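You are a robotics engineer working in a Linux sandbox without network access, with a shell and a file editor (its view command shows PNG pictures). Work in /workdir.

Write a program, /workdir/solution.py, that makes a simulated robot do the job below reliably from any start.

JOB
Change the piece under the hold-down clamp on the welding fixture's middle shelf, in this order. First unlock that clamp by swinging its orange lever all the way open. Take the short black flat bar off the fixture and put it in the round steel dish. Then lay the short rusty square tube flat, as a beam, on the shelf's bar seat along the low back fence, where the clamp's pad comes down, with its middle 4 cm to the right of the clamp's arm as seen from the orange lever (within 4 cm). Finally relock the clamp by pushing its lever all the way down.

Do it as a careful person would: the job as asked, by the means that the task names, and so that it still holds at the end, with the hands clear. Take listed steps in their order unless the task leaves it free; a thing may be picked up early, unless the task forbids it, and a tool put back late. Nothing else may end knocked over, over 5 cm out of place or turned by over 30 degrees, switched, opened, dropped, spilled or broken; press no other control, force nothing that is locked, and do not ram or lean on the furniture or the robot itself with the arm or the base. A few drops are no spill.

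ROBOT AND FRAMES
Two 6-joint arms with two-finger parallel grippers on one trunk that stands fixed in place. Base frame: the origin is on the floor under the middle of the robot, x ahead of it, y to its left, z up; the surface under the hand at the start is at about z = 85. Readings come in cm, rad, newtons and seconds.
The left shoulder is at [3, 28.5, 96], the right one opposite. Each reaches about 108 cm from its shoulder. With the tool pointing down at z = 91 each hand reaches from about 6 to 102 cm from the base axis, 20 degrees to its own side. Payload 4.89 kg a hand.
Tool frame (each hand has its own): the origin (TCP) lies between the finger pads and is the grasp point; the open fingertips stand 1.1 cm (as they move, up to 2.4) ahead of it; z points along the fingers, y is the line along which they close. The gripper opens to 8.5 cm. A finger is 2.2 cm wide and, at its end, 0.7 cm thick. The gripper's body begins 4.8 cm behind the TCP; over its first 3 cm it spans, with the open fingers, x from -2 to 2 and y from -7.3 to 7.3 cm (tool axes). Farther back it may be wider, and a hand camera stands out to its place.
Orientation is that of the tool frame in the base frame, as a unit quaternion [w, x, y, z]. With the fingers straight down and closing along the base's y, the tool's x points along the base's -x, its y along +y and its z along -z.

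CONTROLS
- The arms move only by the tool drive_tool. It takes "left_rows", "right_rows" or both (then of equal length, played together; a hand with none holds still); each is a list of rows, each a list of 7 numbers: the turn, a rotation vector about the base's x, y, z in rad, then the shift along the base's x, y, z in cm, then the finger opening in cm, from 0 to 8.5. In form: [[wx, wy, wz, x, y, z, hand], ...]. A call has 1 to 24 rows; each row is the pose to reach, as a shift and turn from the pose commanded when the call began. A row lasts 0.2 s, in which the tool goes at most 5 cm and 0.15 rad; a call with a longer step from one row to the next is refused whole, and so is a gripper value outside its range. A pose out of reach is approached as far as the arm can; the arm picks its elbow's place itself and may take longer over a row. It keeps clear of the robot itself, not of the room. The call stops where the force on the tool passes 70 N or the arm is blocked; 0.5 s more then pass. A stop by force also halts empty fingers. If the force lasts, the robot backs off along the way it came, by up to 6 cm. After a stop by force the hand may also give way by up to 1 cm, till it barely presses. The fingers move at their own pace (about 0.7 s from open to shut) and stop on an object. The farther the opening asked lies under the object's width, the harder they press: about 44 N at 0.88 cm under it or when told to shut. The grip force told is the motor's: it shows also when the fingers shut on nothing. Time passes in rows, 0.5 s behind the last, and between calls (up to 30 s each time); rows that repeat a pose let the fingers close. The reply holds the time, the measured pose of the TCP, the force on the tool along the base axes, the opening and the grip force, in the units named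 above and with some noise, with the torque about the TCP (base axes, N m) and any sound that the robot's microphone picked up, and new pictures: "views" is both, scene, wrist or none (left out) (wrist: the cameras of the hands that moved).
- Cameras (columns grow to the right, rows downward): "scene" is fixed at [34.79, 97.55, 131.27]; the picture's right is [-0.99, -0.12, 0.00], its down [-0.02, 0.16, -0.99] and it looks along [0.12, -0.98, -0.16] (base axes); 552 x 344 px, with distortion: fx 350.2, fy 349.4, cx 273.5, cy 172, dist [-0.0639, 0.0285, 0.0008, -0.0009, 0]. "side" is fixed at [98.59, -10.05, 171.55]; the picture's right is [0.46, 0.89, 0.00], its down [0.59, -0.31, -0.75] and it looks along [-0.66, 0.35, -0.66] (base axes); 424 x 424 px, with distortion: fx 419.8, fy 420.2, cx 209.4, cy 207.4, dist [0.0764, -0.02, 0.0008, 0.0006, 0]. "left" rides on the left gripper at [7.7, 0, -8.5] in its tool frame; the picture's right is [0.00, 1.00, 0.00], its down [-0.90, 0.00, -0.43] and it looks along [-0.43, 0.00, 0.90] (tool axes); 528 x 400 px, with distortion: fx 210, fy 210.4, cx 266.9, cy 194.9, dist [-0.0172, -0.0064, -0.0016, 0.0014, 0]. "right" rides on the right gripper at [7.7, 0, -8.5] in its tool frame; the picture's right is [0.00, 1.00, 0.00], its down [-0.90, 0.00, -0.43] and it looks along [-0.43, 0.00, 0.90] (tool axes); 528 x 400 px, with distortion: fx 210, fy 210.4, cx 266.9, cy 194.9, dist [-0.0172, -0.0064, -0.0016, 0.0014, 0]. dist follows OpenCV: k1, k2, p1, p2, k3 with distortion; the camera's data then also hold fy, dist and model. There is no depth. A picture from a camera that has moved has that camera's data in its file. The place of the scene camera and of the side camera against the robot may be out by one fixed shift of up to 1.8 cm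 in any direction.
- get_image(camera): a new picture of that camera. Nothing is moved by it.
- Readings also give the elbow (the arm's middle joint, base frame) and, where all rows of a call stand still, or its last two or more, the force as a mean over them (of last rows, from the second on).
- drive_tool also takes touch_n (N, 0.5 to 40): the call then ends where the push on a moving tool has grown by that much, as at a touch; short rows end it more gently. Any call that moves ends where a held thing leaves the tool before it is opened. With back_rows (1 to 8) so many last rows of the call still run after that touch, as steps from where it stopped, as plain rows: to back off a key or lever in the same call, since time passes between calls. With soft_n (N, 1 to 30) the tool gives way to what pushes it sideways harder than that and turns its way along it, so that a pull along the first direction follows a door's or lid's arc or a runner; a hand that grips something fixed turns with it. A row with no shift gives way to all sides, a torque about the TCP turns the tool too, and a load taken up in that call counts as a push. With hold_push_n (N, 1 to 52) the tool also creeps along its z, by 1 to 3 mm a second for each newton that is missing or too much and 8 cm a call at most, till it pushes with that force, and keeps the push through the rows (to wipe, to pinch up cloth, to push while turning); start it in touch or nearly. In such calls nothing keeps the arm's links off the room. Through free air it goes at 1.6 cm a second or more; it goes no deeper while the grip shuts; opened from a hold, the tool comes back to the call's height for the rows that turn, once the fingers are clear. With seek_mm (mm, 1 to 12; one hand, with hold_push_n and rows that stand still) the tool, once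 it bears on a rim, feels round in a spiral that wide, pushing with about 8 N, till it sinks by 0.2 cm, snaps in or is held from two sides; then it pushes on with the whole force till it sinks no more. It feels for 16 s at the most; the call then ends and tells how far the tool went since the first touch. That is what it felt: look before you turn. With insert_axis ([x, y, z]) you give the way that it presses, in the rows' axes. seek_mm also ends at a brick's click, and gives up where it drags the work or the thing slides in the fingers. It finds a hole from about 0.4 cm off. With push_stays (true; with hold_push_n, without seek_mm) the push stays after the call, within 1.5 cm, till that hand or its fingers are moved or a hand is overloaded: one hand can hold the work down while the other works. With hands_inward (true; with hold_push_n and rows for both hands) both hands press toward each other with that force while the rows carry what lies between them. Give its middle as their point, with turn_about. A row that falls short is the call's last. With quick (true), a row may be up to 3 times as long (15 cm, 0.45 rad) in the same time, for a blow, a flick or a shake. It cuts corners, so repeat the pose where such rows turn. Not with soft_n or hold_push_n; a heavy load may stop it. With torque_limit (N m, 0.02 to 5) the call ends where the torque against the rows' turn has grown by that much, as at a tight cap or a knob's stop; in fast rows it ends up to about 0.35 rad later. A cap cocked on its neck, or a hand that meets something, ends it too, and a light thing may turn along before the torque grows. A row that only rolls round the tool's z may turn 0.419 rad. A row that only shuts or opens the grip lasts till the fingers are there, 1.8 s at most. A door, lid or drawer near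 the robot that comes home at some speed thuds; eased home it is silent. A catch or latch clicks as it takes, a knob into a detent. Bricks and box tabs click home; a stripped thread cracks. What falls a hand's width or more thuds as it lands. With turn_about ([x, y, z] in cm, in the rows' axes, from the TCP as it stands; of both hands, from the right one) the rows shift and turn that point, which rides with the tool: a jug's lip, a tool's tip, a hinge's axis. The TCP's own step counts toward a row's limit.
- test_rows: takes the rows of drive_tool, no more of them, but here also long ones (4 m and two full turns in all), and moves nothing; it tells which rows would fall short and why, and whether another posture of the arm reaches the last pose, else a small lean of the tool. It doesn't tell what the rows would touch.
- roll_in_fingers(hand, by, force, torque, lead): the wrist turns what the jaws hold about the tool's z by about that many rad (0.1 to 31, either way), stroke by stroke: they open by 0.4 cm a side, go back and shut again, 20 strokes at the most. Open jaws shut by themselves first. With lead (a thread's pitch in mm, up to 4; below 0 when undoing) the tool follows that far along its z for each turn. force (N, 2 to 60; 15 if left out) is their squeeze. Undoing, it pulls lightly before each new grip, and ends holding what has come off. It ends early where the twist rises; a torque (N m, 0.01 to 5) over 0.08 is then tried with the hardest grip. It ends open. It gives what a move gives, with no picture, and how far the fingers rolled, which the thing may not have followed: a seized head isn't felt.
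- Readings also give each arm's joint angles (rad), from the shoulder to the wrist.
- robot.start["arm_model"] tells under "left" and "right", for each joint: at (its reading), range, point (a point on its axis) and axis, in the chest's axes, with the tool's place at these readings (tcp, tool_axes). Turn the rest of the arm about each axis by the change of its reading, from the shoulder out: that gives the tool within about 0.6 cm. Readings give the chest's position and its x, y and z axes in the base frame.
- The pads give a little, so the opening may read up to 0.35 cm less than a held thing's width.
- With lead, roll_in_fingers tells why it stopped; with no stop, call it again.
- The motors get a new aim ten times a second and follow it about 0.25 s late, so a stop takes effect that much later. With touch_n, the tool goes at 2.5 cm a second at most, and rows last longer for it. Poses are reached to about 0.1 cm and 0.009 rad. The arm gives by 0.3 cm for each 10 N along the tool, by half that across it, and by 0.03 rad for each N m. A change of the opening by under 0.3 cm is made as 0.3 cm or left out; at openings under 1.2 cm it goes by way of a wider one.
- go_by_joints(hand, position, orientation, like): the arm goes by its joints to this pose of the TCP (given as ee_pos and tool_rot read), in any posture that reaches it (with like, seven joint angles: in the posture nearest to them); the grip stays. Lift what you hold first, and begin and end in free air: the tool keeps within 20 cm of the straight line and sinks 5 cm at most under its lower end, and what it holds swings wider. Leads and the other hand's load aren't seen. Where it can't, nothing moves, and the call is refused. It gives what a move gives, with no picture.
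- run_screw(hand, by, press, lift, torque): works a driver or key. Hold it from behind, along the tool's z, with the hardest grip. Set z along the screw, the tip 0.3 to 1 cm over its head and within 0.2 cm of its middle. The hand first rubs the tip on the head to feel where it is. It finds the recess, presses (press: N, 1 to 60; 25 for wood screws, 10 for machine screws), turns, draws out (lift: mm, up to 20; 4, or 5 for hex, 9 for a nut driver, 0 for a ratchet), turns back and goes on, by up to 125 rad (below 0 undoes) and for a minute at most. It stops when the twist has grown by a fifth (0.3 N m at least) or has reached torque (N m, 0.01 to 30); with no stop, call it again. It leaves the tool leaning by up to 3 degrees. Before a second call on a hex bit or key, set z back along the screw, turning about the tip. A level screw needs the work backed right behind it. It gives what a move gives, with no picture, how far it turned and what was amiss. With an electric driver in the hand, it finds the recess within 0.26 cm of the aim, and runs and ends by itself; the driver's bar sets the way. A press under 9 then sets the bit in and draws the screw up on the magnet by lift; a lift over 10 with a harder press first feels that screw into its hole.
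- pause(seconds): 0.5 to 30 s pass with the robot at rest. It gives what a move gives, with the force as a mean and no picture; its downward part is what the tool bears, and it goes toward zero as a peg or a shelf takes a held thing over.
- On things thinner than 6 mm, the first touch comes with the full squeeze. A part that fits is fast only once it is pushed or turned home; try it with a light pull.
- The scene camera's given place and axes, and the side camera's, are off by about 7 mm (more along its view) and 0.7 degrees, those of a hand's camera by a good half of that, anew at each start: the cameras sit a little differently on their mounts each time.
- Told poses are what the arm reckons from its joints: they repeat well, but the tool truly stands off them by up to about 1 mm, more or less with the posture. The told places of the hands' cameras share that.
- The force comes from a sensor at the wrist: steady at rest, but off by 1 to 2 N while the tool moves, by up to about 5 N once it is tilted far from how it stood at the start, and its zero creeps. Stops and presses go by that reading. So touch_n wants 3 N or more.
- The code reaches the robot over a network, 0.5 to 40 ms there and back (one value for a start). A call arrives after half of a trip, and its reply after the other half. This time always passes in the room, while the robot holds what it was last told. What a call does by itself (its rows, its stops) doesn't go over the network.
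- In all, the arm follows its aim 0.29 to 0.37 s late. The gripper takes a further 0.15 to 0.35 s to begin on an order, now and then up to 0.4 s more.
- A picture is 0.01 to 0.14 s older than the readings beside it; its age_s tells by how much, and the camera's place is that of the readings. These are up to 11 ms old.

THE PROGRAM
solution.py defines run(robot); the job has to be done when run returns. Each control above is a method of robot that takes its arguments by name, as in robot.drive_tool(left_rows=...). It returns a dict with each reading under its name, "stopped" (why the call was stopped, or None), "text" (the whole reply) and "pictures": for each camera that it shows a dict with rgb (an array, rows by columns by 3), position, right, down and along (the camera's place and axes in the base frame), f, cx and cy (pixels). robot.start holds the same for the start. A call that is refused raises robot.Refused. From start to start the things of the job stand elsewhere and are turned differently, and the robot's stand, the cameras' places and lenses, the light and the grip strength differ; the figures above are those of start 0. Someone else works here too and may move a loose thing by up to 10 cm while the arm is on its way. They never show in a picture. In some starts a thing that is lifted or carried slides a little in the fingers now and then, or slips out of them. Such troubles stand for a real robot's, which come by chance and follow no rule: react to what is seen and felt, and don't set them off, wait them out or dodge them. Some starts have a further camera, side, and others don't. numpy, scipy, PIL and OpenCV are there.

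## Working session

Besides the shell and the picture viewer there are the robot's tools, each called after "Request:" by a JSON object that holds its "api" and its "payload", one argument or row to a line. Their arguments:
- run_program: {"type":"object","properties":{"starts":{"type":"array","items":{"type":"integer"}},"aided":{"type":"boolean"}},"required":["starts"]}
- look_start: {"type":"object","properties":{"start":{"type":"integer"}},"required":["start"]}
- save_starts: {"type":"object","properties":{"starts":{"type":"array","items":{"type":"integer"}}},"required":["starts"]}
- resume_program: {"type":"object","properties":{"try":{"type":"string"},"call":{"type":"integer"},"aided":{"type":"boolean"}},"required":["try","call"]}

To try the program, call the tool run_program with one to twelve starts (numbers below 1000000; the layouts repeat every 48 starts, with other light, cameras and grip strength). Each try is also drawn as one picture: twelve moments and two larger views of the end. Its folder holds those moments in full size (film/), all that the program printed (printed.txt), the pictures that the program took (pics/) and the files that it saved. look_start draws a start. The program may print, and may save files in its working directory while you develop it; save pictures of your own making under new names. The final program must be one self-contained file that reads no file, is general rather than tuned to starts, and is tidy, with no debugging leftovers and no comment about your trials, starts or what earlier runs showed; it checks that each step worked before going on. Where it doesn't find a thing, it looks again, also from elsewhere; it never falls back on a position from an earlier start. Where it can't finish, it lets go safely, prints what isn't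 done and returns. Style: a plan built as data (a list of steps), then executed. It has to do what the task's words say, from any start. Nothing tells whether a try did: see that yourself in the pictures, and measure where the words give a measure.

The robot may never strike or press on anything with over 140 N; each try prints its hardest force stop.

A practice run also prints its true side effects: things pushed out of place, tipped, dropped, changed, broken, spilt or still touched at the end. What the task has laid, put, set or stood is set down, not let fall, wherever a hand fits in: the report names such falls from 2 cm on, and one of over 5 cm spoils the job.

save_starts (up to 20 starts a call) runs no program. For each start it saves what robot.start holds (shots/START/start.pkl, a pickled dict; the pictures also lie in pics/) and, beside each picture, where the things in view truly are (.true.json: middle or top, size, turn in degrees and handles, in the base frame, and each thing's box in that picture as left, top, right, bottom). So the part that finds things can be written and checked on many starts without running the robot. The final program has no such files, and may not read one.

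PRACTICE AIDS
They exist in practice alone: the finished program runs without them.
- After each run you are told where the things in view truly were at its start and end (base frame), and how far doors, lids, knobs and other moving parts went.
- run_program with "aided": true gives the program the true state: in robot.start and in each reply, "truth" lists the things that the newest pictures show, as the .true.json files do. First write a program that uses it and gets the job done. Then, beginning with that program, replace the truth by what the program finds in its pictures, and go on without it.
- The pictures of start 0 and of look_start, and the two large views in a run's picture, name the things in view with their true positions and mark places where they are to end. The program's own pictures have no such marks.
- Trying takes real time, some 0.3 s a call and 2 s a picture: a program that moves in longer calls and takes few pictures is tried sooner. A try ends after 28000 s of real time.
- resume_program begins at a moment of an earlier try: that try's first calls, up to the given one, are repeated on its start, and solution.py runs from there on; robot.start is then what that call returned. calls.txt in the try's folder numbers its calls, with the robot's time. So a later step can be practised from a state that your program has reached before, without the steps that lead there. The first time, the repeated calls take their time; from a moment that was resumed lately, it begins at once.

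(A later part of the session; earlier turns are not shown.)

Request:
{"api": "run_program", "payload": {
  "starts": [2002,2005,2006,2007,2008,2009],
  "aided": true
}}

```text
start 2002: the program ran to its end; ended at 256 s after 108 calls; force stops 0; side effects: none; picture: runs/026_start2002/film.png
truly, at the start (base frame, cm): middle clamp lever middle [42.8, 18.8, 116.8], turned to -0.0 degrees (shut 0.0, open 58.0); flat bar middle [59.0, 15.0, 112.9], turned -90.0 degrees; steel parts dish middle [28.0, -5.0, 87.1], turned 178.0 degrees; rusty tube end middle [37.3, 28.1, 86.3], turned 143.0 degrees; crossbar seat top [60.4, 20.1, 112.3], turned -90.0 degrees; right clamp bar middle [56.3, -11.0, 138.7], turned to 0.0 degrees (shut -1.0, open 82.0); right push clamp lever middle [59.7, -18.6, 133.5], turned to 0.0 degrees (shut 0.0, open 98.0); middle clamp bar middle [56.4, 18.8, 118.2], turned to -0.0 degrees (shut -1.0, open 82.0); left clamp bar middle [56.3, 51.2, 138.1], turned to 0.0 degrees (shut -1.0, open 82.0); left push clamp lever middle [57.1, 53.6, 133.6], turned to 98.0 degrees (shut 0.0, open 98.0); left push clamp plunger middle [61.1, 52.0, 133.6], slid to 1.21 (shut -0.1, open 1.4); foot plate middle [60.9, -7.6, 104.8], turned -90.0 degrees; left clamp lever middle [57.9, 64.7, 138.1], turned to -0.0 degrees (shut 0.0, open 58.0); welding fixture middle [58.7, 19.8, 115.6], turned -90.0 degrees; foot plate middle [60.4, 46.8, 104.8], turned -90.0 degrees
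truly, at the end (base frame, cm): middle clamp lever middle [42.8, 18.8, 116.8], turned to -0.0 degrees (shut 0.0, open 58.0); flat bar middle [27.9, -5.0, 87.4], turned -75.0 degrees; steel parts dish middle [28.0, -5.0, 87.1], turned 178.0 degrees; rusty tube end middle [60.3, 14.9, 113.6], turned -90.0 degrees; crossbar seat top [60.4, 20.1, 112.3], turned -90.0 degrees; left clamp bar middle [56.3, 51.2, 138.1], turned to -0.0 degrees (shut -1.0, open 82.0); left push clamp lever middle [57.1, 53.6, 133.6], turned to 98.0 degrees (shut 0.0, open 98.0); left push clamp plunger middle [61.1, 52.0, 133.6], slid to 1.21 (shut -0.1, open 1.4); left clamp lever middle [57.9, 64.7, 138.1], turned to 0.0 degrees (shut 0.0, open 58.0); right push clamp lever middle [59.7, -18.6, 133.5], turned to 0.0 degrees (shut 0.0, open 98.0); foot plate middle [60.4, 46.8, 104.8], turned -90.0 degrees; middle clamp bar middle [56.4, 18.8, 118.2], turned to 0.0 degrees (shut -1.0, open 82.0); foot plate middle [27.4, -45.0, 91.3], turned -90.0 degrees; foot plate middle [28.3, -45.2, 90.7], turned -90.0 degrees; right clamp bar middle [56.3, -11.0, 138.7], turned to -0.0 degrees (shut -1.0, open 82.0); foot plate middle [28.0, -45.2, 90.1], turned -90.0 degrees
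truly, parts that move: middle clamp lever turns from 0 (shut) to 58 (open) degrees: -0 at the start, -0 to 57.8 on the way, -0 at the end; right clamp bar turns from -1 (shut) to 82 (open) degrees: 0 at the start, 0 to 0 on the way, -0 at the end; right push clamp lever turns from 0 (shut) to 98 (open) degrees: 0 at the start, 0 to 0 on the way, 0 at the end; middle clamp bar turns from -1 (shut) to 82 (open) degrees: -0 at the start, -0 to 79.1 on the way, 0 at the end; left clamp bar turns from -1 (shut) to 82 (open) degrees: 0 at the start, 0 to 0 on the way, -0 at the end; left push clamp lever turns from 0 (shut) to 98 (open) degrees: 98 at the start, 98 to 98 on the way, 98 at the end; left push clamp plunger slides from -1 (shut) to 14 (open) mm: 12.1 at the start, 12.1 to 12.1 on the way, 12.1 at the end; left clamp lever turns from 0 (shut) to 58 (open) degrees: -0 at the start, -0 to -0 on the way, 0 at the end
clock 255.9 calls 108 cpu 37.0

start 2005: the program ran to its end; ended at 440 s after 188 calls; force stops 0; side effects: none; picture: runs/026_start2005/film.png
truly, at the start (base frame, cm): middle clamp lever middle [42.8, 8.8, 116.8], turned to -0.0 degrees (shut 0.0, open 58.0); flat bar middle [59.0, 5.0, 112.9], turned -90.0 degrees; steel parts dish middle [27.6, -15.0, 87.1], turned 105.0 degrees; rusty tube end middle [31.3, 11.9, 86.3], turned 36.0 degrees; crossbar seat top [60.4, 10.1, 112.3], turned -90.0 degrees; right clamp bar middle [56.3, -21.0, 138.7], turned to 0.0 degrees (shut -1.0, open 82.0); right push clamp plunger middle [61.1, -20.6, 133.5], slid to 0.0 (shut -0.1, open 1.4); right push clamp lever middle [59.7, -28.6, 133.5], turned to 0.0 degrees (shut 0.0, open 98.0); right clamp lever middle [57.9, -34.5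, 138.7], turned to -0.0 degrees (shut 0.0, open 58.0); left clamp bar middle [56.3, 41.2, 138.1], turned to 0.0 degrees (shut -1.0, open 82.0); middle clamp bar middle [56.4, 8.8, 118.2], turned to -0.0 degrees (shut -1.0, open 82.0); left push clamp plunger middle [61.1, 42.0, 133.6], slid to 1.21 (shut -0.1, open 1.4); foot plate middle [60.9, -17.6, 104.8], turned -90.0 degrees; left clamp lever middle [57.9, 54.7, 138.1], turned to -0.0 degrees (shut 0.0, open 58.0)
truly, at the end (base frame, cm): middle clamp lever middle [42.8, 8.8, 116.8], turned to -0.0 degrees (shut 0.0, open 58.0); flat bar middle [27.5, -14.9, 87.4], turned 180.0 degrees; steel parts dish middle [27.6, -15.0, 87.1], turned 105.0 degrees; rusty tube end middle [60.3, 5.0, 113.6], turned 90.0 degrees; crossbar seat top [60.4, 10.1, 112.3], turned -90.0 degrees; left push clamp lever middle [57.1, 43.6, 133.6], turned to 98.0 degrees (shut 0.0, open 98.0); left clamp bar middle [56.3, 41.2, 138.1], turned to -0.0 degrees (shut -1.0, open 82.0); left clamp lever middle [57.9, 54.7, 138.1], turned to 0.0 degrees (shut 0.0, open 58.0); right clamp lever middle [57.9, -34.5, 138.7], turned to 0.0 degrees (shut 0.0, open 58.0); right clamp bar middle [56.3, -21.0, 138.7], turned to -0.0 degrees (shut -1.0, open 82.0); right push clamp plunger middle [61.1, -20.6, 133.5], slid to -0.0 (shut -0.1, open 1.4); foot plate middle [60.4, 36.8, 104.8], turned -90.0 degrees; foot plate middle [27.4, -55.0, 91.3], turned -90.0 degrees; foot plate middle [28.3, -55.2, 90.7], turned -90.0 degrees; foot plate middle [28.0, -55.2, 90.1], turned -90.0 degrees
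truly, parts that move: middle clamp lever turns from 0 (shut) to 58 (open) degrees: -0 at the start, -0 to 57.9 on the way, -0 at the end; right clamp bar turns from -1 (shut) to 82 (open) degrees: 0 at the start, 0 to 0 on the way, -0 at the end; right push clamp plunger slides from -1 (shut) to 14 (open) mm: 0 at the start, 0 to 0 on the way, -0 at the end; right push clamp lever turns from 0 (shut) to 98 (open) degrees: 0 at the start, 0 to 0 on the way, 0 at the end; right clamp lever turns from 0 (shut) to 58 (open) degrees: -0 at the start, -0 to -0 on the way, 0 at the end; left clamp bar turns from -1 (shut) to 82 (open) degrees: 0 at the start, 0 to 0 on the way, -0 at the end; middle clamp bar turns from -1 (shut) to 82 (open) degrees: -0 at the start, -0 to 79.7 on the way, 0 at the end; left push clamp plunger slides from -1 (shut) to 14 (open) mm: 12.1 at the start, 12.1 to 12.1 on the way, 12.1 at the end
Trying to lay the tube on the bar seat: the left arm was held up: stopped in row 12 (left hand): the held thing left the tool; the commanded pose is now the measured one.
The square tube slipped out of the left hand.
The square tube slipped out of the left hand.
Trying to lay the tube on the bar seat: the square tube has to be taken again.
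The square tube slipped out of the left hand.
Trying to lay the tube on the bar seat: the square tube has to be taken again.
clock 440.0 calls 188 cpu 72.6

start 2006: the program ran to its end; ended at 774 s after 284 calls; force stops 0; side effects: parts dish on the floor; parts dish was pushed out of place; flat bar was dropped, not set down; flat bar was let fall 9 cm into its place; picture: runs/026_start2006/film.png
truly, at the start (base frame, cm): middle clamp lever middle [47.8, 18.8, 116.8], turned to -0.0 degrees (shut 0.0, open 58.0); flat bar middle [64.0, 15.0, 112.9], turned -90.0 degrees; steel parts dish middle [36.2, -12.8, 87.1], turned 22.0 degrees; rusty tube end middle [29.7, 19.1, 86.3], turned 61.0 degrees; crossbar seat top [65.4, 20.1, 112.3], turned -90.0 degrees; right clamp bar middle [61.3, -11.0, 138.7], turned to 0.0 degrees (shut -1.0, open 82.0); right push clamp plunger middle [66.1, -10.6, 133.5], slid to 0.0 (shut -0.1, open 1.4); right push clamp lever middle [64.7, -18.6, 133.5], turned to 0.0 degrees (shut 0.0, open 98.0); middle clamp bar middle [61.4, 18.8, 118.2], turned to -0.0 degrees (shut -1.0, open 82.0); left clamp bar middle [61.3, 51.2, 138.1], turned to 0.0 degrees (shut -1.0, open 82.0); right clamp lever middle [62.9, -24.5, 138.7], turned to -0.0 degrees (shut 0.0, open 58.0); left push clamp lever middle [62.1, 53.6, 133.6], turned to 98.0 degrees (shut 0.0, open 98.0); left push clamp plunger middle [66.1, 52.0, 133.6], slid to 1.21 (shut -0.1, open 1.4); foot plate middle [65.9, -7.6, 104.8], turned -90.0 degrees; welding fixture middle [63.7, 19.8, 115.6], turned -90.0 degrees
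truly, at the end (base frame, cm): middle clamp lever middle [49.1, 18.8, 123.8], turned to 56.8 degrees (shut 0.0, open 58.0); flat bar middle [44.4, 1.2, 85.6], turned -168.0 degrees; steel parts dish middle [20.5, -20.2, 3.7], turned 19.0 degrees; rusty tube end middle [29.7, 19.1, 86.3], turned 61.0 degrees; crossbar seat top [65.4, 20.1, 112.3], turned -90.0 degrees; left clamp bar middle [61.3, 51.2, 138.1], turned to -0.0 degrees (shut -1.0, open 82.0); left push clamp lever middle [62.1, 53.6, 133.6], turned to 98.0 degrees (shut 0.0, open 98.0); right clamp lever middle [62.9, -24.5, 138.7], turned to 0.0 degrees (shut 0.0, open 58.0); middle clamp bar middle [57.4, 18.8, 122.4], turned to 76.4 degrees (shut -1.0, open 82.0); foot plate middle [32.4, -45.0, 91.3], turned -90.0 degrees; right push clamp lever middle [64.7, -18.6, 133.5], turned to 0.0 degrees (shut 0.0, open 98.0); foot plate middle [33.3, -45.2, 90.7], turned -90.0 degrees; foot plate middle [65.4, 46.8, 104.8], turned -90.0 degrees; foot plate middle [33.0, -45.2, 90.1], turned -90.0 degrees; foot plate middle [32.5, -45.1, 89.5], turned -88.0 degrees
truly, parts that move: middle clamp lever turns from 0 (shut) to 58 (open) degrees: -0 at the start, -0 to 57.8 on the way, 56.8 at the end; right clamp bar turns from -1 (shut) to 82 (open) degrees: 0 at the start, 0 to 0 on the way, -0 at the end; right push clamp plunger slides from -1 (shut) to 14 (open) mm: 0 at the start, 0 to 0 on the way, 0 at the end; right push clamp lever turns from 0 (shut) to 98 (open) degrees: 0 at the start, 0 to 0 on the way, 0 at the end; middle clamp bar turns from -1 (shut) to 82 (open) degrees: -0 at the start, -0 to 79.2 on the way, 76.4 at the end; left clamp bar turns from -1 (shut) to 82 (open) degrees: 0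 at the start, 0 to 0 on the way, -0 at the end; right clamp lever turns from 0 (shut) to 58 (open) degrees: -0 at the start, -0 to -0 on the way, 0 at the end; left push clamp lever turns from 0 (shut) to 98 (open) degrees: 98 at the start, 98 to 98 on the way, 98 at the end
The flat bar slipped out of the left hand.
Trying to put the flat bar in the dish: the flat bar has to be taken again.
Trying to put the flat bar in the dish: there is no free way for the left arm.
The flat bar slipped out of the left hand.
Trying to put the flat bar in the dish: the flat bar has to be taken again.
Trying to put the flat bar in the dish: the dish is not where it was.
Trying to put the flat bar in the dish: the dish is not where it was.
Trying to put the flat bar in the dish: the dish is nowhere to be seen.
Trying to put the flat bar in the dish: the left arm was held up: stopped in row 7 (left hand): the held thing left the tool; the commanded pose is now the measured one.
The flat bar slipped out of the left hand.
Trying to put the flat bar in the dish: the dish is nowhere to be seen.
Trying to put the flat bar in the dish: the dish is nowhere to be seen.
Trying to put the flat bar in the dish: the dish is nowhere to be seen.
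Trying to put the flat bar in the dish: the dish is nowhere to be seen.
Trying to put the flat bar in the dish: the dish is nowhere to be seen.
Trying to put the flat bar in the dish: the dish is nowhere to be seen.
Not done: put the flat bar in the dish; lay the tube on the bar seat; relock the middle clamp; see that both pieces are still in place; take the hands away.
clock 774.0 calls 284 cpu 245.1

start 2007: the program ran to its end; ended at 267 s after 110 calls; force stops 0; side effects: none; picture: runs/026_start2007/film.png
truly, at the start (base frame, cm): middle clamp lever middle [42.8, 18.8, 116.8], turned to -0.0 degrees (shut 0.0, open 58.0); flat bar middle [59.0, 15.0, 112.9], turned -90.0 degrees; steel parts dish middle [31.7, -22.0, 87.1], turned -95.0 degrees; rusty tube end middle [30.5, 16.5, 86.3], turned -115.0 degrees; crossbar seat top [60.4, 20.1, 112.3], turned -90.0 degrees; right clamp bar middle [56.3, -11.0, 138.7], turned to 0.0 degrees (shut -1.0, open 82.0); right push clamp lever middle [59.7, -18.6, 133.5], turned to 0.0 degrees (shut 0.0, open 98.0); right clamp lever middle [57.9, -24.5, 138.7], turned to -0.0 degrees (shut 0.0, open 58.0); middle clamp bar middle [56.4, 18.8, 118.2], turned to -0.0 degrees (shut -1.0, open 82.0); left clamp bar middle [56.3, 51.2, 138.1], turned to 0.0 degrees (shut -1.0, open 82.0); left push clamp lever middle [57.1, 53.6, 133.6], turned to 98.0 degrees (shut 0.0, open 98.0); left push clamp plunger middle [61.1, 52.0, 133.6], slid to 1.21 (shut -0.1, open 1.4); foot plate middle [60.9, -7.6, 104.8], turned -90.0 degrees; left clamp lever middle [57.9, 64.7, 138.1], turned to -0.0 degrees (shut 0.0, open 58.0); welding fixture middle [58.7, 19.8, 115.6], turned -90.0 degrees; foot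 plate middle [60.4, 46.8, 104.8], turned -90.0 degrees
truly, at the end (base frame, cm): middle clamp lever middle [42.8, 18.8, 116.8], turned to -0.0 degrees (shut 0.0, open 58.0); flat bar middle [31.5, -21.7, 87.2], turned 119.0 degrees; steel parts dish middle [31.5, -21.7, 87.1], turned -97.0 degrees; rusty tube end middle [60.3, 14.8, 113.6], turned -90.0 degrees; crossbar seat top [60.4, 20.1, 112.3], turned -90.0 degrees; left clamp bar middle [56.3, 51.2, 138.1], turned to -0.0 degrees (shut -1.0, open 82.0); left push clamp lever middle [57.1, 53.6, 133.6], turned to 98.0 degrees (shut 0.0, open 98.0); left push clamp plunger middle [61.1, 52.0, 133.6], slid to 1.21 (shut -0.1, open 1.4); left clamp lever middle [57.9, 64.7, 138.1], turned to 0.0 degrees (shut 0.0, open 58.0); right clamp lever middle [57.9, -24.5, 138.7], turned to 0.0 degrees (shut 0.0, open 58.0); right push clamp lever middle [59.7, -18.6, 133.5], turned to 0.0 degrees (shut 0.0, open 98.0); foot plate middle [60.4, 46.8, 104.8], turned -90.0 degrees; middle clamp bar middle [56.4, 18.8, 118.2], turned to 0.0 degrees (shut -1.0, open 82.0); foot plate middle [27.4, -45.0, 91.3], turned -90.0 degrees; foot plate middle [28.3, -45.2, 90.7], turned -90.0 degrees; right clamp bar middle [56.3, -11.0, 138.7], turned to -0.0 degrees (shut -1.0, open 82.0)
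truly, parts that move: middle clamp lever turns from 0 (shut) to 58 (open) degrees: -0 at the start, -0 to 57.8 on the way, -0 at the end; right clamp bar turns from -1 (shut) to 82 (open) degrees: 0 at the start, 0 to 0 on the way, -0 at the end; right push clamp lever turns from 0 (shut) to 98 (open) degrees: 0 at the start, 0 to 0 on the way, 0 at the end; right clamp lever turns from 0 (shut) to 58 (open) degrees: -0 at the start, -0 to -0 on the way, 0 at the end; middle clamp bar turns from -1 (shut) to 82 (open) degrees: -0 at the start, -0 to 79.4 on the way, 0 at the end; left clamp bar turns from -1 (shut) to 82 (open) degrees: 0 at the start, 0 to 0 on the way, -0 at the end; left push clamp lever turns from 0 (shut) to 98 (open) degrees: 98 at the start, 98 to 98 on the way, 98 at the end; left push clamp plunger slides from -1 (shut) to 14 (open) mm: 12.1 at the start, 12.1 to 12.1 on the way, 12.1 at the end
clock 266.8 calls 110 cpu 35.9

start 2008: the program ran to its end; ended at 380 s after 145 calls; force stops 0; side effects: none; picture: runs/026_start2008/film.png
truly, at the start (base frame, cm): middle clamp lever middle [77.8, 13.8, 116.8], turned to -0.0 degrees (shut 0.0, open 58.0); flat bar middle [94.0, 10.0, 112.9], turned -90.0 degrees; steel parts dish middle [66.3, -23.9, 87.1], turned -9.0 degrees; rusty tube end middle [73.7, 21.9, 86.3], turned -89.0 degrees; crossbar seat top [95.4, 15.1, 112.3], turned -90.0 degrees
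truly, at the end (base frame, cm): middle clamp lever middle [77.8, 13.8, 116.8], turned to -0.0 degrees (shut 0.0, open 58.0); flat bar middle [66.0, -24.0, 87.3], turned 118.0 degrees; steel parts dish middle [66.3, -23.8, 87.1], turned -8.0 degrees; rusty tube end middle [95.3, 9.6, 113.6], turned -90.0 degrees; crossbar seat top [95.4, 15.1, 112.3], turned -90.0 degrees
truly, parts that move: middle clamp lever turns from 0 (shut) to 58 (open) degrees: -0 at the start, -0 to 57.8 on the way, -0 at the end; middle clamp bar turns from -1 (shut) to 82 (open) degrees: -0 at the start, -0 to 79.2 on the way, 0 at the end; right clamp bar turns from -1 (shut) to 82 (open) degrees: 0 at the start, 0 to 0 on the way, -0 at the end; right push clamp lever turns from 0 (shut) to 98 (open) degrees: 0 at the start, 0 to 0 on the way, 0 at the end; right clamp lever turns from 0 (shut) to 58 (open) degrees: -0 at the start, -0 to -0 on the way, 0 at the end; left clamp bar turns from -1 (shut) to 82 (open) degrees: 0 at the start, 0 to 0 on the way, -0 at the end; left push clamp plunger slides from -1 (shut) to 14 (open) mm: 12.1 at the start, 12.1 to 12.1 on the way, 12.1 at the end; left push clamp lever turns from 0 (shut) to 98 (open) degrees: 98 at the start, 98 to 98 on the way, 98 at the end
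Trying to lay the tube on the bar seat: the fingers did not close squarely on the square tube.
clock 379.5 calls 145 cpu 41.9

start 2009: the program ran to its end; ended at 341 s after 137 calls; force stops 0; side effects: none; picture: runs/026_start2009/film.png
truly, at the start (base frame, cm): middle clamp lever middle [47.8, 23.8, 116.8], turned to -0.0 degrees (shut 0.0, open 58.0); flat bar middle [64.0, 20.0, 112.9], turned -90.0 degrees; steel parts dish middle [34.3, -23.7, 87.1], turned -104.0 degrees; rusty tube end middle [40.7, 24.0, 86.3], turned -55.0 degrees; crossbar seat top [65.4, 25.1, 112.3], turned -90.0 degrees; right clamp bar middle [61.3, -6.0, 138.7], turned to 0.0 degrees (shut -1.0, open 82.0); right push clamp lever middle [64.7, -13.6, 133.5], turned to 0.0 degrees (shut 0.0, open 98.0); right clamp lever middle [62.9, -19.5, 138.7], turned to -0.0 degrees (shut 0.0, open 58.0); middle clamp bar middle [61.4, 23.8, 118.2], turned to -0.0 degrees (shut -1.0, open 82.0); left clamp bar middle [61.3, 56.2, 138.1], turned to 0.0 degrees (shut -1.0, open 82.0); left push clamp lever middle [62.1, 58.6, 133.6], turned to 98.0 degrees (shut 0.0, open 98.0); left push clamp plunger middle [66.1, 57.0, 133.6], slid to 1.21 (shut -0.1, open 1.4); foot plate middle [65.9, -2.6, 104.8], turned -90.0 degrees
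truly, at the end (base frame, cm): middle clamp lever middle [47.8, 23.8, 116.8], turned to -0.0 degrees (shut 0.0, open 58.0); flat bar middle [34.2, -23.8, 87.4], turned -31.0 degrees; steel parts dish middle [34.3, -23.7, 87.1], turned -104.0 degrees; rusty tube end middle [65.3, 20.1, 113.6], turned 90.0 degrees; left clamp bar middle [61.3, 56.2, 138.1], turned to -0.0 degrees (shut -1.0, open 82.0); left push clamp lever middle [62.1, 58.6, 133.6], turned to 98.0 degrees (shut 0.0, open 98.0); left clamp lever middle [62.9, 69.7, 138.1], turned to 0.0 degrees (shut 0.0, open 58.0); middle clamp bar middle [61.4, 23.8, 118.2], turned to 0.0 degrees (shut -1.0, open 82.0); right clamp lever middle [62.9, -19.5, 138.7], turned to 0.0 degrees (shut 0.0, open 58.0); foot plate middle [32.4, -40.0, 91.3], turned -90.0 degrees; foot plate middle [65.4, 51.8, 104.8], turned -90.0 degrees; foot plate middle [33.3, -40.2, 90.7], turned -90.0 degrees; foot plate middle [33.0, -40.2, 90.1], turned -90.0 degrees
truly, parts that move: middle clamp lever turns from 0 (shut) to 58 (open) degrees: -0 at the start, -0 to 58 on the way, -0 at the end; right clamp bar turns from -1 (shut) to 82 (open) degrees: 0 at the start, 0 to 0 on the way, -0 at the end; right push clamp lever turns from 0 (shut) to 98 (open) degrees: 0 at the start, 0 to 0 on the way, 0 at the end; right clamp lever turns from 0 (shut) to 58 (open) degrees: -0 at the start, -0 to -0 on the way, 0 at the end; middle clamp bar turns from -1 (shut) to 82 (open) degrees: -0 at the start, -0 to 79.7 on the way, 0 at the end; left clamp bar turns from -1 (shut) to 82 (open) degrees: 0 at the start, 0 to 0 on the way, -0 at the end; left push clamp lever turns from 0 (shut) to 98 (open) degrees: 98 at the start, 98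 to 98 on the way, 98 at the end; left push clamp plunger slides from -1 (shut) to 14 (open) mm: 12.1 at the start, 12.1 to 12.1 on the way, 12.1 at the end
Trying to lay the tube on the bar seat: the left arm was held up: stopped in row 14 (left hand): the held thing left the tool; the commanded pose is now the measured one.
The square tube slipped out of the left hand.
clock 341.2 calls 137 cpu 46.1
```

```bash
cd /workdir && grep -v route runs/026_start2006/log.txt | cut -c1-200 | sed -n 1,135p
```

```text
    look [1]
    look [2]
  V spot [0.24 0.64 0.  ]
    travel [5] right at [-22.13 -67.44  14.92] err [0.01 0.   0.02] F [-0.4  0.4  0.3] w 8.53 z [ 0. -0. -1.] clk 4.8
    travel [6] left at [-27.49   4.25  -3.77] err [ 0.01 -0.03 -0.06] F [ 0.5 -0.4  1.1] w 8.53 z [ 0.26 -0.   -0.97] clk 7.7
    look [7]
    travel [8] left at [-20.24 -14.    -1.98] err [-0.02  0.    0.05] F [0.4 0.1 0. ] w 8.53 z [ 0.  0. -1.] clk 10.7
    look [9]
    travel [10] left at [-19.29 -34.32  -2.02] err [-0.01 -0.04  0.01] F [0.6 0.1 0. ] w 8.53 z [-0.01  0.   -1.  ] clk 13.6
    look [11]
    travel [12] left at [-3.65 -7.89  7.86] err [0.02 0.13 0.01] F [ 0.7 -1.3  1.5] w 8.53 z [ 0.48  0.34 -0.81] clk 17.6
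    look [13]
    travel [14] left at [-4.83 -1.39  8.38] err [-0.04 -0.07 -0.05] F [ 0.4 -1.3  1. ] w 8.53 z [ 0.5  -0.   -0.87] clk 22.5
    look [15]
  V clamp (array([-0.  ,  0.11,  0.  ]), np.float64(-0.1)) [0.77 0.55]
  V dish  [-18.73 -31.74 -34.1 ] err [-0.09 -0.  ] [0.71 0.71 0.71]
  V piece  square tube (array([-25.27,   0.31, -32.85]), 61) err [ 0.1   0.15 -0.05  0.36] [0.55 0.4 ] true (array([-25.2 ,   0.15, -32.8 ]), 61.0, 0)
  V piece BAD flat bar (array([ 9.07, -2.27, -6.2 ]), 89) err [-1.62 -0.04 -0.   -1.44] [0.62 0.52] true (array([ 9.11, -3.89, -6.2 ]), -90.0, 0)
Done: find the fixture.
    travel [16] left at [-12.87  -4.78  14.82] err [0.1  0.02 0.02] F [ 1.  -0.7  1.3] w 8.53 z [ 0.47  0.34 -0.81] clk 41.7
    look [17]
  V lever 0.0 [ 0.95 -1.  ] true -0.0
    travel [18] left at [-16.91   0.02   1.  ] err [-0.08  0.02  0.05] F [ 1.2 -2.5  2.3] w 4.01 z [ 0.87  0.   -0.5 ] clk 46.5
    feel False [19] left at [-10.83  -0.05  -2.58] err [-0.07 -0.05 -0.03] F [ 0.83 -2.39  2.28] w 4.01
    fingers 0.0 [21] left at [-10.82  -0.13  -2.56] err [-0.06 -0.13 -0.01] F [ 1.07 -5.23  2.1 ] w 1.16 ff 22.0
    feel False [22] left at [-8.55 -0.1   7.15] err [-0.16 -0.1  -0.06] F [-2.86 -4.57 -0.37] w 1.16
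      [23] stop: stopped in row 19 (left hand): touch [] F [-1.4, -3.3, -0.6] at [-7.77 -0.1   7.93]
    feel True [23] left at [-7.77 -0.1   7.93] err [0. 0. 0.] F [-1.4 -3.3 -0.6] w 1.16
    fingers 4.0 [25] left at [-7.8  -0.01  8.02] err [0. 0. 0.] F [0.13 0.31 0.12] w 4.05 ff 0.1
    feel False [26] left at [-7.52 -0.05 14.95] err [ 0.    0.   -0.06] F [ 0.15  0.15 -0.17] w 4.05
    travel [27] left at [-12.9   -4.84  14.8 ] err [ 0.07 -0.04 -0.  ] F [ 0.7 -1.   1.5] w 8.53 z [ 0.47  0.34 -0.81] clk 74.7
    look [28]
  V lever 58.0 [ 0.93 57.5 ] true 57.8
Done: unlock the middle clamp.
    travel [29] left at [ 5.31 -6.88  7.62] err [-0.06  0.04  0.01] F [ 0.  -0.3  0.5] w 8.53 z [ 0.24  0.34 -0.91] clk 77.5
    look [30]
  V piece  flat bar (array([ 8.97, -3.91, -6.2 ]), 90) err [ 0.02 -0.14 -0.    0.33] [0.52 0.38] true (array([ 9.11, -3.89, -6.2 ]), -90.0, 0)
    LIFT flat bar [ 8.97 -3.91 -6.2 ] left grip [-3.5   0.    1.93] z [ 0.  0. -1.] spot [-18.73 -31.74 -31.5 ]
    travel [31] left at [ 8.52 -7.91  1.79] err [0.02 0.   0.06] F [0.3 0.  0.2] w 5.44 z [ 0.12  0.   -0.99] clk 80.2
    look [32]
  V piece  flat bar (array([ 9.  , -3.91, -6.2 ]), 90) err [ 0.02 -0.11 -0.    0.3 ] [0.52 0.31] true (array([ 9.11, -3.89, -6.2 ]), -90.0, 0)
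    feel False [34] left at [ 9.06 -7.4  -2.79] err [ 0.03  0.01 -0.02] F [0.3  0.22 0.11] w 5.44
    feel False [35] left at [ 9.03 -7.39 -4.23] err [0.   0.02 0.04] F [0.27 0.28 0.33] w 5.44
    fingers 0.0 [37] left at [ 9.02 -7.4  -4.18] err [-0.01  0.01  0.09] F [0.24 0.1  2.93] w 3.2 ff 21.5
    feel False [39] left at [ 8.4  -8.41 -2.23] err [ 0.08 -0.    0.04] F [ 0.33  0.28 -3.33] w 3.2
      [40] stop: stopped in row 11 (left hand): the held thing left the tool ['heard: thud'] F [0.7, -0.5, 0.0] at [  6.01 -12.59  -2.14]
    feel True [40] left at [  6.01 -12.59  -2.14] err [0. 0. 0.] F [ 0.7 -0.5  0. ] w 0.0
The flat bar slipped out of the left hand.
    feel False [42] left at [  5.21 -12.65   2.77] err [-0.04 -0.06 -0.03] F [ 0.47 -0.29  0.31] w 0.0
Trying to put the flat bar in the dish: the flat bar has to be taken again.
    travel [44] left at [-27.43   4.28  -3.71] err [0.07 0.   0.  ] F [ 0.8 -0.5  0.7] w 8.47 z [ 0.26  0.   -0.97] clk 108.3
    look [45]
    travel [46] left at [-20.3  -13.96  -2.02] err [-0.08  0.04  0.01] F [ 0.3 -0.2  0.1] w 8.47 z [ 0.01  0.   -1.  ] clk 111.5
    look [47]
    travel [48] left at [-19.24 -34.32  -2.04] err [ 0.04 -0.04 -0.01] F [-0.1  0.  -0.3] w 8.47 z [ 0. -0. -1.] clk 114.5
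    look [49]
    travel [50] left at [-10.8  -21.99 -16.02] err [-0.03  0.05 -0.  ] F [ 0.9 -1.7  1.9] w 8.47 z [ 0.71  0.   -0.71] clk 131.2
    look [51]
  V piece BAD flat bar (array([  6.87, -23.22, -32.3 ]), 91) err [-1.12  0.05  0.    1.96] [0.45 0.43] true (array([  6.94, -22.09, -32.3 ]), 89.0, 180)
    travel [52] left at [-10.67 -24.   -15.8 ] err [ 0.04 -0.03 -0.01] F [ 1.1 -1.4  1.6] w 8.47 z [ 0.71 -0.   -0.71] clk 136.3
    look [53]
  V piece  flat bar (array([  6.8 , -22.02, -32.3 ]), 90) err [0.07 0.15 0.   1.05] [0.67 0.51] true (array([  6.94, -22.09, -32.3 ]), 89.0, 180)
    DRAG flat bar [  6.8  -22.02 -32.3 ] ('left', 'on', array([  5.05, -24.53, -29.89]), 'by', array([-7.92,  0.81,  0.  ]), 'z', array([ 0.87,  0.  , -0.5 ]), 'x', array([-0.,  1., -0.]))
    travel [56] left at [  2.48 -24.51 -26.86] err [0.03 0.02 0.03] F [ 0.3 -2.2  1.8] w 0.0 z [ 0.86  0.   -0.51] clk 147.5
    feel False [57] left at [  5.02 -24.46 -28.67] err [-0.03  0.07  0.02] F [ 0.89 -1.97  1.88] w 0.0
      [58] stop: stopped in row 15 (left hand): touch [] F [1.3, -2.2, 3.0] at [  5.05 -24.48 -29.93]
    feel True [58] left at [  5.05 -24.48 -29.93] err [0. 0. 0.] F [ 1.3 -2.2  3. ] w 0.0
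    feel False [60] left at [ -2.84 -23.72 -30.12] err [ 0.04 -0.04 -0.04] F [ 1.09 -2.06  1.64] w 0.0
    feel False [61] left at [ -5.45 -23.71 -27.13] err [ 0.03 -0.02 -0.05] F [ 1.11 -2.38  1.73] w 0.0
    travel [62] left at [ -9.4  -21.22 -16.7 ] err [-0.07  0.01  0.03] F [ 0.9 -0.8  0.9] w 8.47 z [ 0.5   0.   -0.87] clk 166.5
    look [63]
  V piece  flat bar (array([  3.33, -22.25, -32.3 ]), 68) err [-0.08  0.09  0.   -0.96] [0.54 0.44] true (array([  3.44, -22.2 , -32.3 ]), 69.0, 180)
    travel [65] left at [ -9.3  -23.05 -11.79] err [ 0.08 -0.04  0.02] F [ 1.  -0.9  0.8] w 8.47 z [ 0.5  -0.   -0.87] clk 172.7
    look [66]
  V piece  flat bar (array([  3.29, -22.2 , -32.3 ]), 67) err [-0.05  0.14  0.   -1.5 ] [0.66 0.53] true (array([  3.44, -22.2 , -32.3 ]), 69.0, 180)
    DRAG flat bar [  3.29 -22.2  -32.3 ] ('left', 'on', array([  0.59, -24.52, -29.89]), 'by', array([-6.85,  4.06,  0.  ]), 'z', array([ 0.87,  0.  , -0.5 ]), 'x', array([-0.,  1., -0.]))
    travel [70] left at [ -2.1  -24.53 -26.88] err [-0.09 -0.01  0.01] F [ 0.6 -2.   2.3] w 0.0 z [ 0.87 -0.   -0.5 ] clk 186.6
    feel False [71] left at [  0.54 -24.52 -28.68] err [-0.05  0.    0.01] F [ 0.93 -2.13  2.11] w 0.0
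      [72] stop: stopped in row 15 (left hand): touch [] F [1.7, -2.6, 2.5] at [  0.53 -24.54 -29.92]
    feel True [72] left at [  0.53 -24.54 -29.92] err [0. 0. 0.] F [ 1.7 -2.6  2.5] w 0.0
    feel False [74] left at [ -6.3  -20.5  -30.09] err [ 0.03 -0.01 -0.02] F [ 1.09 -2.28  1.98] w 0.0
    feel False [75] left at [ -8.94 -20.45 -27.08] err [-0.01  0.04 -0.01] F [ 1.36 -2.39  1.63] w 0.0
    travel [77] left at [-11.7  -18.2  -16.75] err [ 0.07 -0.04 -0.02] F [ 1.  -1.1  0.8] w 8.53 z [ 0.5   0.   -0.87] clk 207.0
    look [78]
  V piece  flat bar (array([  2.2 , -22.47, -32.3 ]), 36) err [0.04 0.13 0.   0.14] [0.66 0.42] true (array([  2.24, -22.6 , -32.3 ]), 36.0, 180)
    travel [79] left at [-10.54 -23.22 -11.81] err [-0.03  0.01 -0.  ] F [ 0.8 -0.5  1.3] w 8.53 z [ 0.5  -0.   -0.87] clk 212.1
    look [80]
  V piece  flat bar (array([  2.23, -22.49, -32.3 ]), 36) err [ 0.06  0.1   0.   -0.11] [0.65 0.42] true (array([  2.24, -22.6 , -32.3 ]), 36.0, 180)
    DRAG flat bar [  2.23 -22.49 -32.3 ] ('left', 'on', array([  2.56, -21.47, -29.89]), 'by', array([-7.76,  1.78,  0.  ]), 'z', array([ 0.84,  0.22, -0.5 ]), 'x', array([ 0.26, -0.97,  0.  ]))
Trying to put the flat bar in the dish: there is no free way for the left arm.
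    travel [81] left at [ -9.72 -22.51 -19.39] err [ 0.   -0.03 -0.  ] F [ 1.1 -2.2  1.8] w 8.53 z [ 0.71 -0.   -0.71] clk 219.5
    look [82]
  V piece  flat bar (array([  2.18, -22.45, -32.3 ]), 36) err [0.04 0.16 0.   0.29] [0.64 0.47] true (array([  2.24, -22.6 , -32.3 ]), 36.0, 180)
    DRAG flat bar [  2.18 -22.45 -32.3 ] ('left', 'on', array([  0.42, -22.45, -29.89]), 'by', array([-7.76,  1.78,  0.  ]), 'z', array([ 0.87,  0.  , -0.5 ]), 'x', array([-0.,  1., -0.]))
    travel [84] left at [ -2.19 -22.4  -26.88] err [-0.01  0.05  0.01] F [ 1.  -2.2  1.2] w 0.0 z [ 0.87  0.   -0.5 ] clk 228.1
    feel False [85] left at [  0.43 -22.37 -28.63] err [0.01 0.08 0.06] F [ 0.99 -1.99  2.06] w 0.0
      [86] stop: stopped in row 15 (left hand): touch [] F [1.1, -2.6, 2.6] at [  0.43 -22.37 -29.93]
    feel True [86] left at [  0.43 -22.37 -29.93] err [0. 0. 0.] F [ 1.1 -2.6  2.6] w 0.0
    feel False [88] left at [ -7.36 -20.66 -30.05] err [-0.03 -0.06  0.03] F [ 0.87 -2.37  1.67] w 0.0
    feel False [89] left at [ -9.94 -20.71 -27.1 ] err [-0.02 -0.11 -0.02] F [ 1.3  -2.15  1.45] w 0.0
    travel [90] left at [-13.78 -20.66 -16.72] err [0.   0.02 0.01] F [ 1.2 -1.2  0.7] w 8.53 z [ 0.5  -0.   -0.86] clk 247.1
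    look [91]
  V piece  flat bar (array([  0.72, -22.15, -32.31]), 39) err [-0.06  0.12 -0.01  0.83] [0.6  0.43] true (array([  0.84, -22.2 , -32.3 ]), 38.0, 168)
    travel [92] left at [-11.38 -21.61 -19.53] err [-0.01  0.06  0.01] F [ 0.7 -1.5  1.7] w 8.53 z [ 0.7  -0.   -0.71] clk 252.4
    look [93]
  V piece  flat bar (array([  0.68, -22.15, -32.32]), 38) err [-0.1   0.14 -0.02 -0.17] [0.59 0.39] true (array([  0.84, -22.2 , -32.3 ]), 38.0, 168)
    DRAG flat bar [  0.68 -22.15 -32.32] ('left', 'on', array([ -2.19, -23.42, -29.47]), 'by', array([-6.53,  4.54,  0.  ]), 'z', array([ 0.68, -0.18, -0.71]), 'x', array([-0.68,  0.18, -0.71]))
    travel [94] left at [ -4.25 -22.91 -25.89] err [-0.01 -0.04 -0.04] F [ 0.8 -1.8  1.7] w 0.0 z [ 0.68 -0.18 -0.71] clk 261.6
    feel False [95] left at [ -2.21 -23.4  -28.31] err [-0.01  0.02 -0.04] F [ 1.33 -1.82  1.71] w 0.0
      [96] stop: stopped in row 16 (left hand): touch [] F [1.4, -1.6, 2.3] at [ -2.22 -23.42 -29.72]
    feel True [96] left at [ -2.22 -23.42 -29.72] err [0. 0. 0.] F [ 1.4 -1.6  2.3] w 0.0
    feel False [98] left at [ -8.69 -18.87 -29.86] err [0.06 0.02 0.01] F [ 1.19 -2.14  1.33] w 0.0
    feel False [99] left at [-10.77 -18.36 -26.22] err [ 0.03 -0.02  0.03] F [ 0.96 -1.43  1.05] w 0.0
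    travel [100] left at [-14.03 -17.64 -16.8 ] err [ 0.04 -0.01 -0.04] F [ 1.3 -1.1  0.9] w 8.53 z [ 0.5  -0.   -0.86] clk 278.3
    look [101]
  V piece  flat bar (array([  0.24, -21.77, -32.41]), 38) err [-0.06  0.09 -0.01  1.11] [0.57 0.35] true (array([  0.34, -21.81, -32.4 ]), 37.0, 169)
    travel [102] left at [-11.9  -21.28 -19.65] err [-0.05  0.02 -0.01] F [ 1.  -2.2  1.6] w 8.53 z [ 0.71 -0.01 -0.71] clk 283.7
    look [103]
  V piece  flat bar (array([  0.21, -21.72, -32.41]), 38) err [-0.05  0.15 -0.01  1.43] [0.53 0.32] true (array([  0.34, -21.81, -32.4 ]), 37.0, 169)
    DRAG flat bar [  0.21 -21.72 -32.41] ('left', 'on', array([ -4.39, -23.78, -30.17]), 'by', array([-7.7 ,  1.99,  0.  ]), 'z', array([ 0.5 , -0.5 , -0.71]), 'x', array([-0.71, -0.71,  0.  ]))
    travel [104] left at [ -5.86 -22.29 -26.48] err [0.03 0.   0.07] F [ 1.2 -1.4  1. ] w 0.0 z [ 0.5  -0.49 -0.71] clk 293.3
    feel False [105] left at [ -4.36 -23.77 -28.97] err [ 0.03  0.01 -0.  ] F [ 0.98 -1.15  1.06] w 0.0
      [106] stop: stopped in row 16 (left hand): touch [] F [1.2, -1.1, 2.1] at [ -4.37 -23.77 -30.41]
    feel True [106] left at [ -4.37 -23.77 -30.41] err [0. 0. 0.] F [ 1.2 -1.1  2.1] w 0.0
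    feel False [108] left at [-12.06 -21.79 -30.57] err [ 0.01  0.01 -0.01] F [ 1.09 -1.05  1.11] w 0.0
    feel False [109] left at [-13.59 -20.28 -26.98] err [-0.02  0.02 -0.04] F [ 0.79 -1.4   0.78] w 0.0
    travel [110] left at [-15.64 -19.77 -16.82] err [ 0.05 -0.03  0.03] F [ 0.9 -1.1  1. ] w 8.47 z [ 0.5   0.01 -0.87] clk 311.6
    look [111]
  V piece  flat bar (array([  0.2 , -21.8 , -32.42]), 38) err [-0.11  0.09 -0.02  1.05] [0.6  0.36] true (array([  0.34, -21.81, -32.4 ]), 37.0, 169)
    travel [112] left at [-11.94 -21.28 -19.66] err [-0.04  0.04 -0.02] F [ 0.7 -1.9  1.9] w 8.47 z [ 0.71 -0.01 -0.7 ] clk 317.0
    look [113]
  V piece  flat bar (array([  0.13, -21.76, -32.43]), 38) err [-0.14  0.16 -0.03  0.93] [0.56 0.34] true (array([  0.34, -21.81, -32.4 ]), 37.0, 169)
    DRAG flat bar [  0.13 -21.76 -32.43] ('left', 'on', array([ -0.33, -20.06, -29.85]), 'by', array([-6.54,  4.53,  0.  ]), 'z', array([ 0.22, -0.84, -0.5 ]), 'x', array([-0.97, -0.26,  0.  ]))
    travel [115] left at [ -0.99 -17.64 -26.84] err [ 0.02 -0.08  0.01] F [ 0.2 -1.9  0.9] w 0.0 z [ 0.22 -0.84 -0.5 ] clk 331.9
    feel False [116] left at [ -0.28 -20.11 -28.64] err [ 0.05 -0.04  0.01] F [ 0.17 -0.67  0.61] w 0.0
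```

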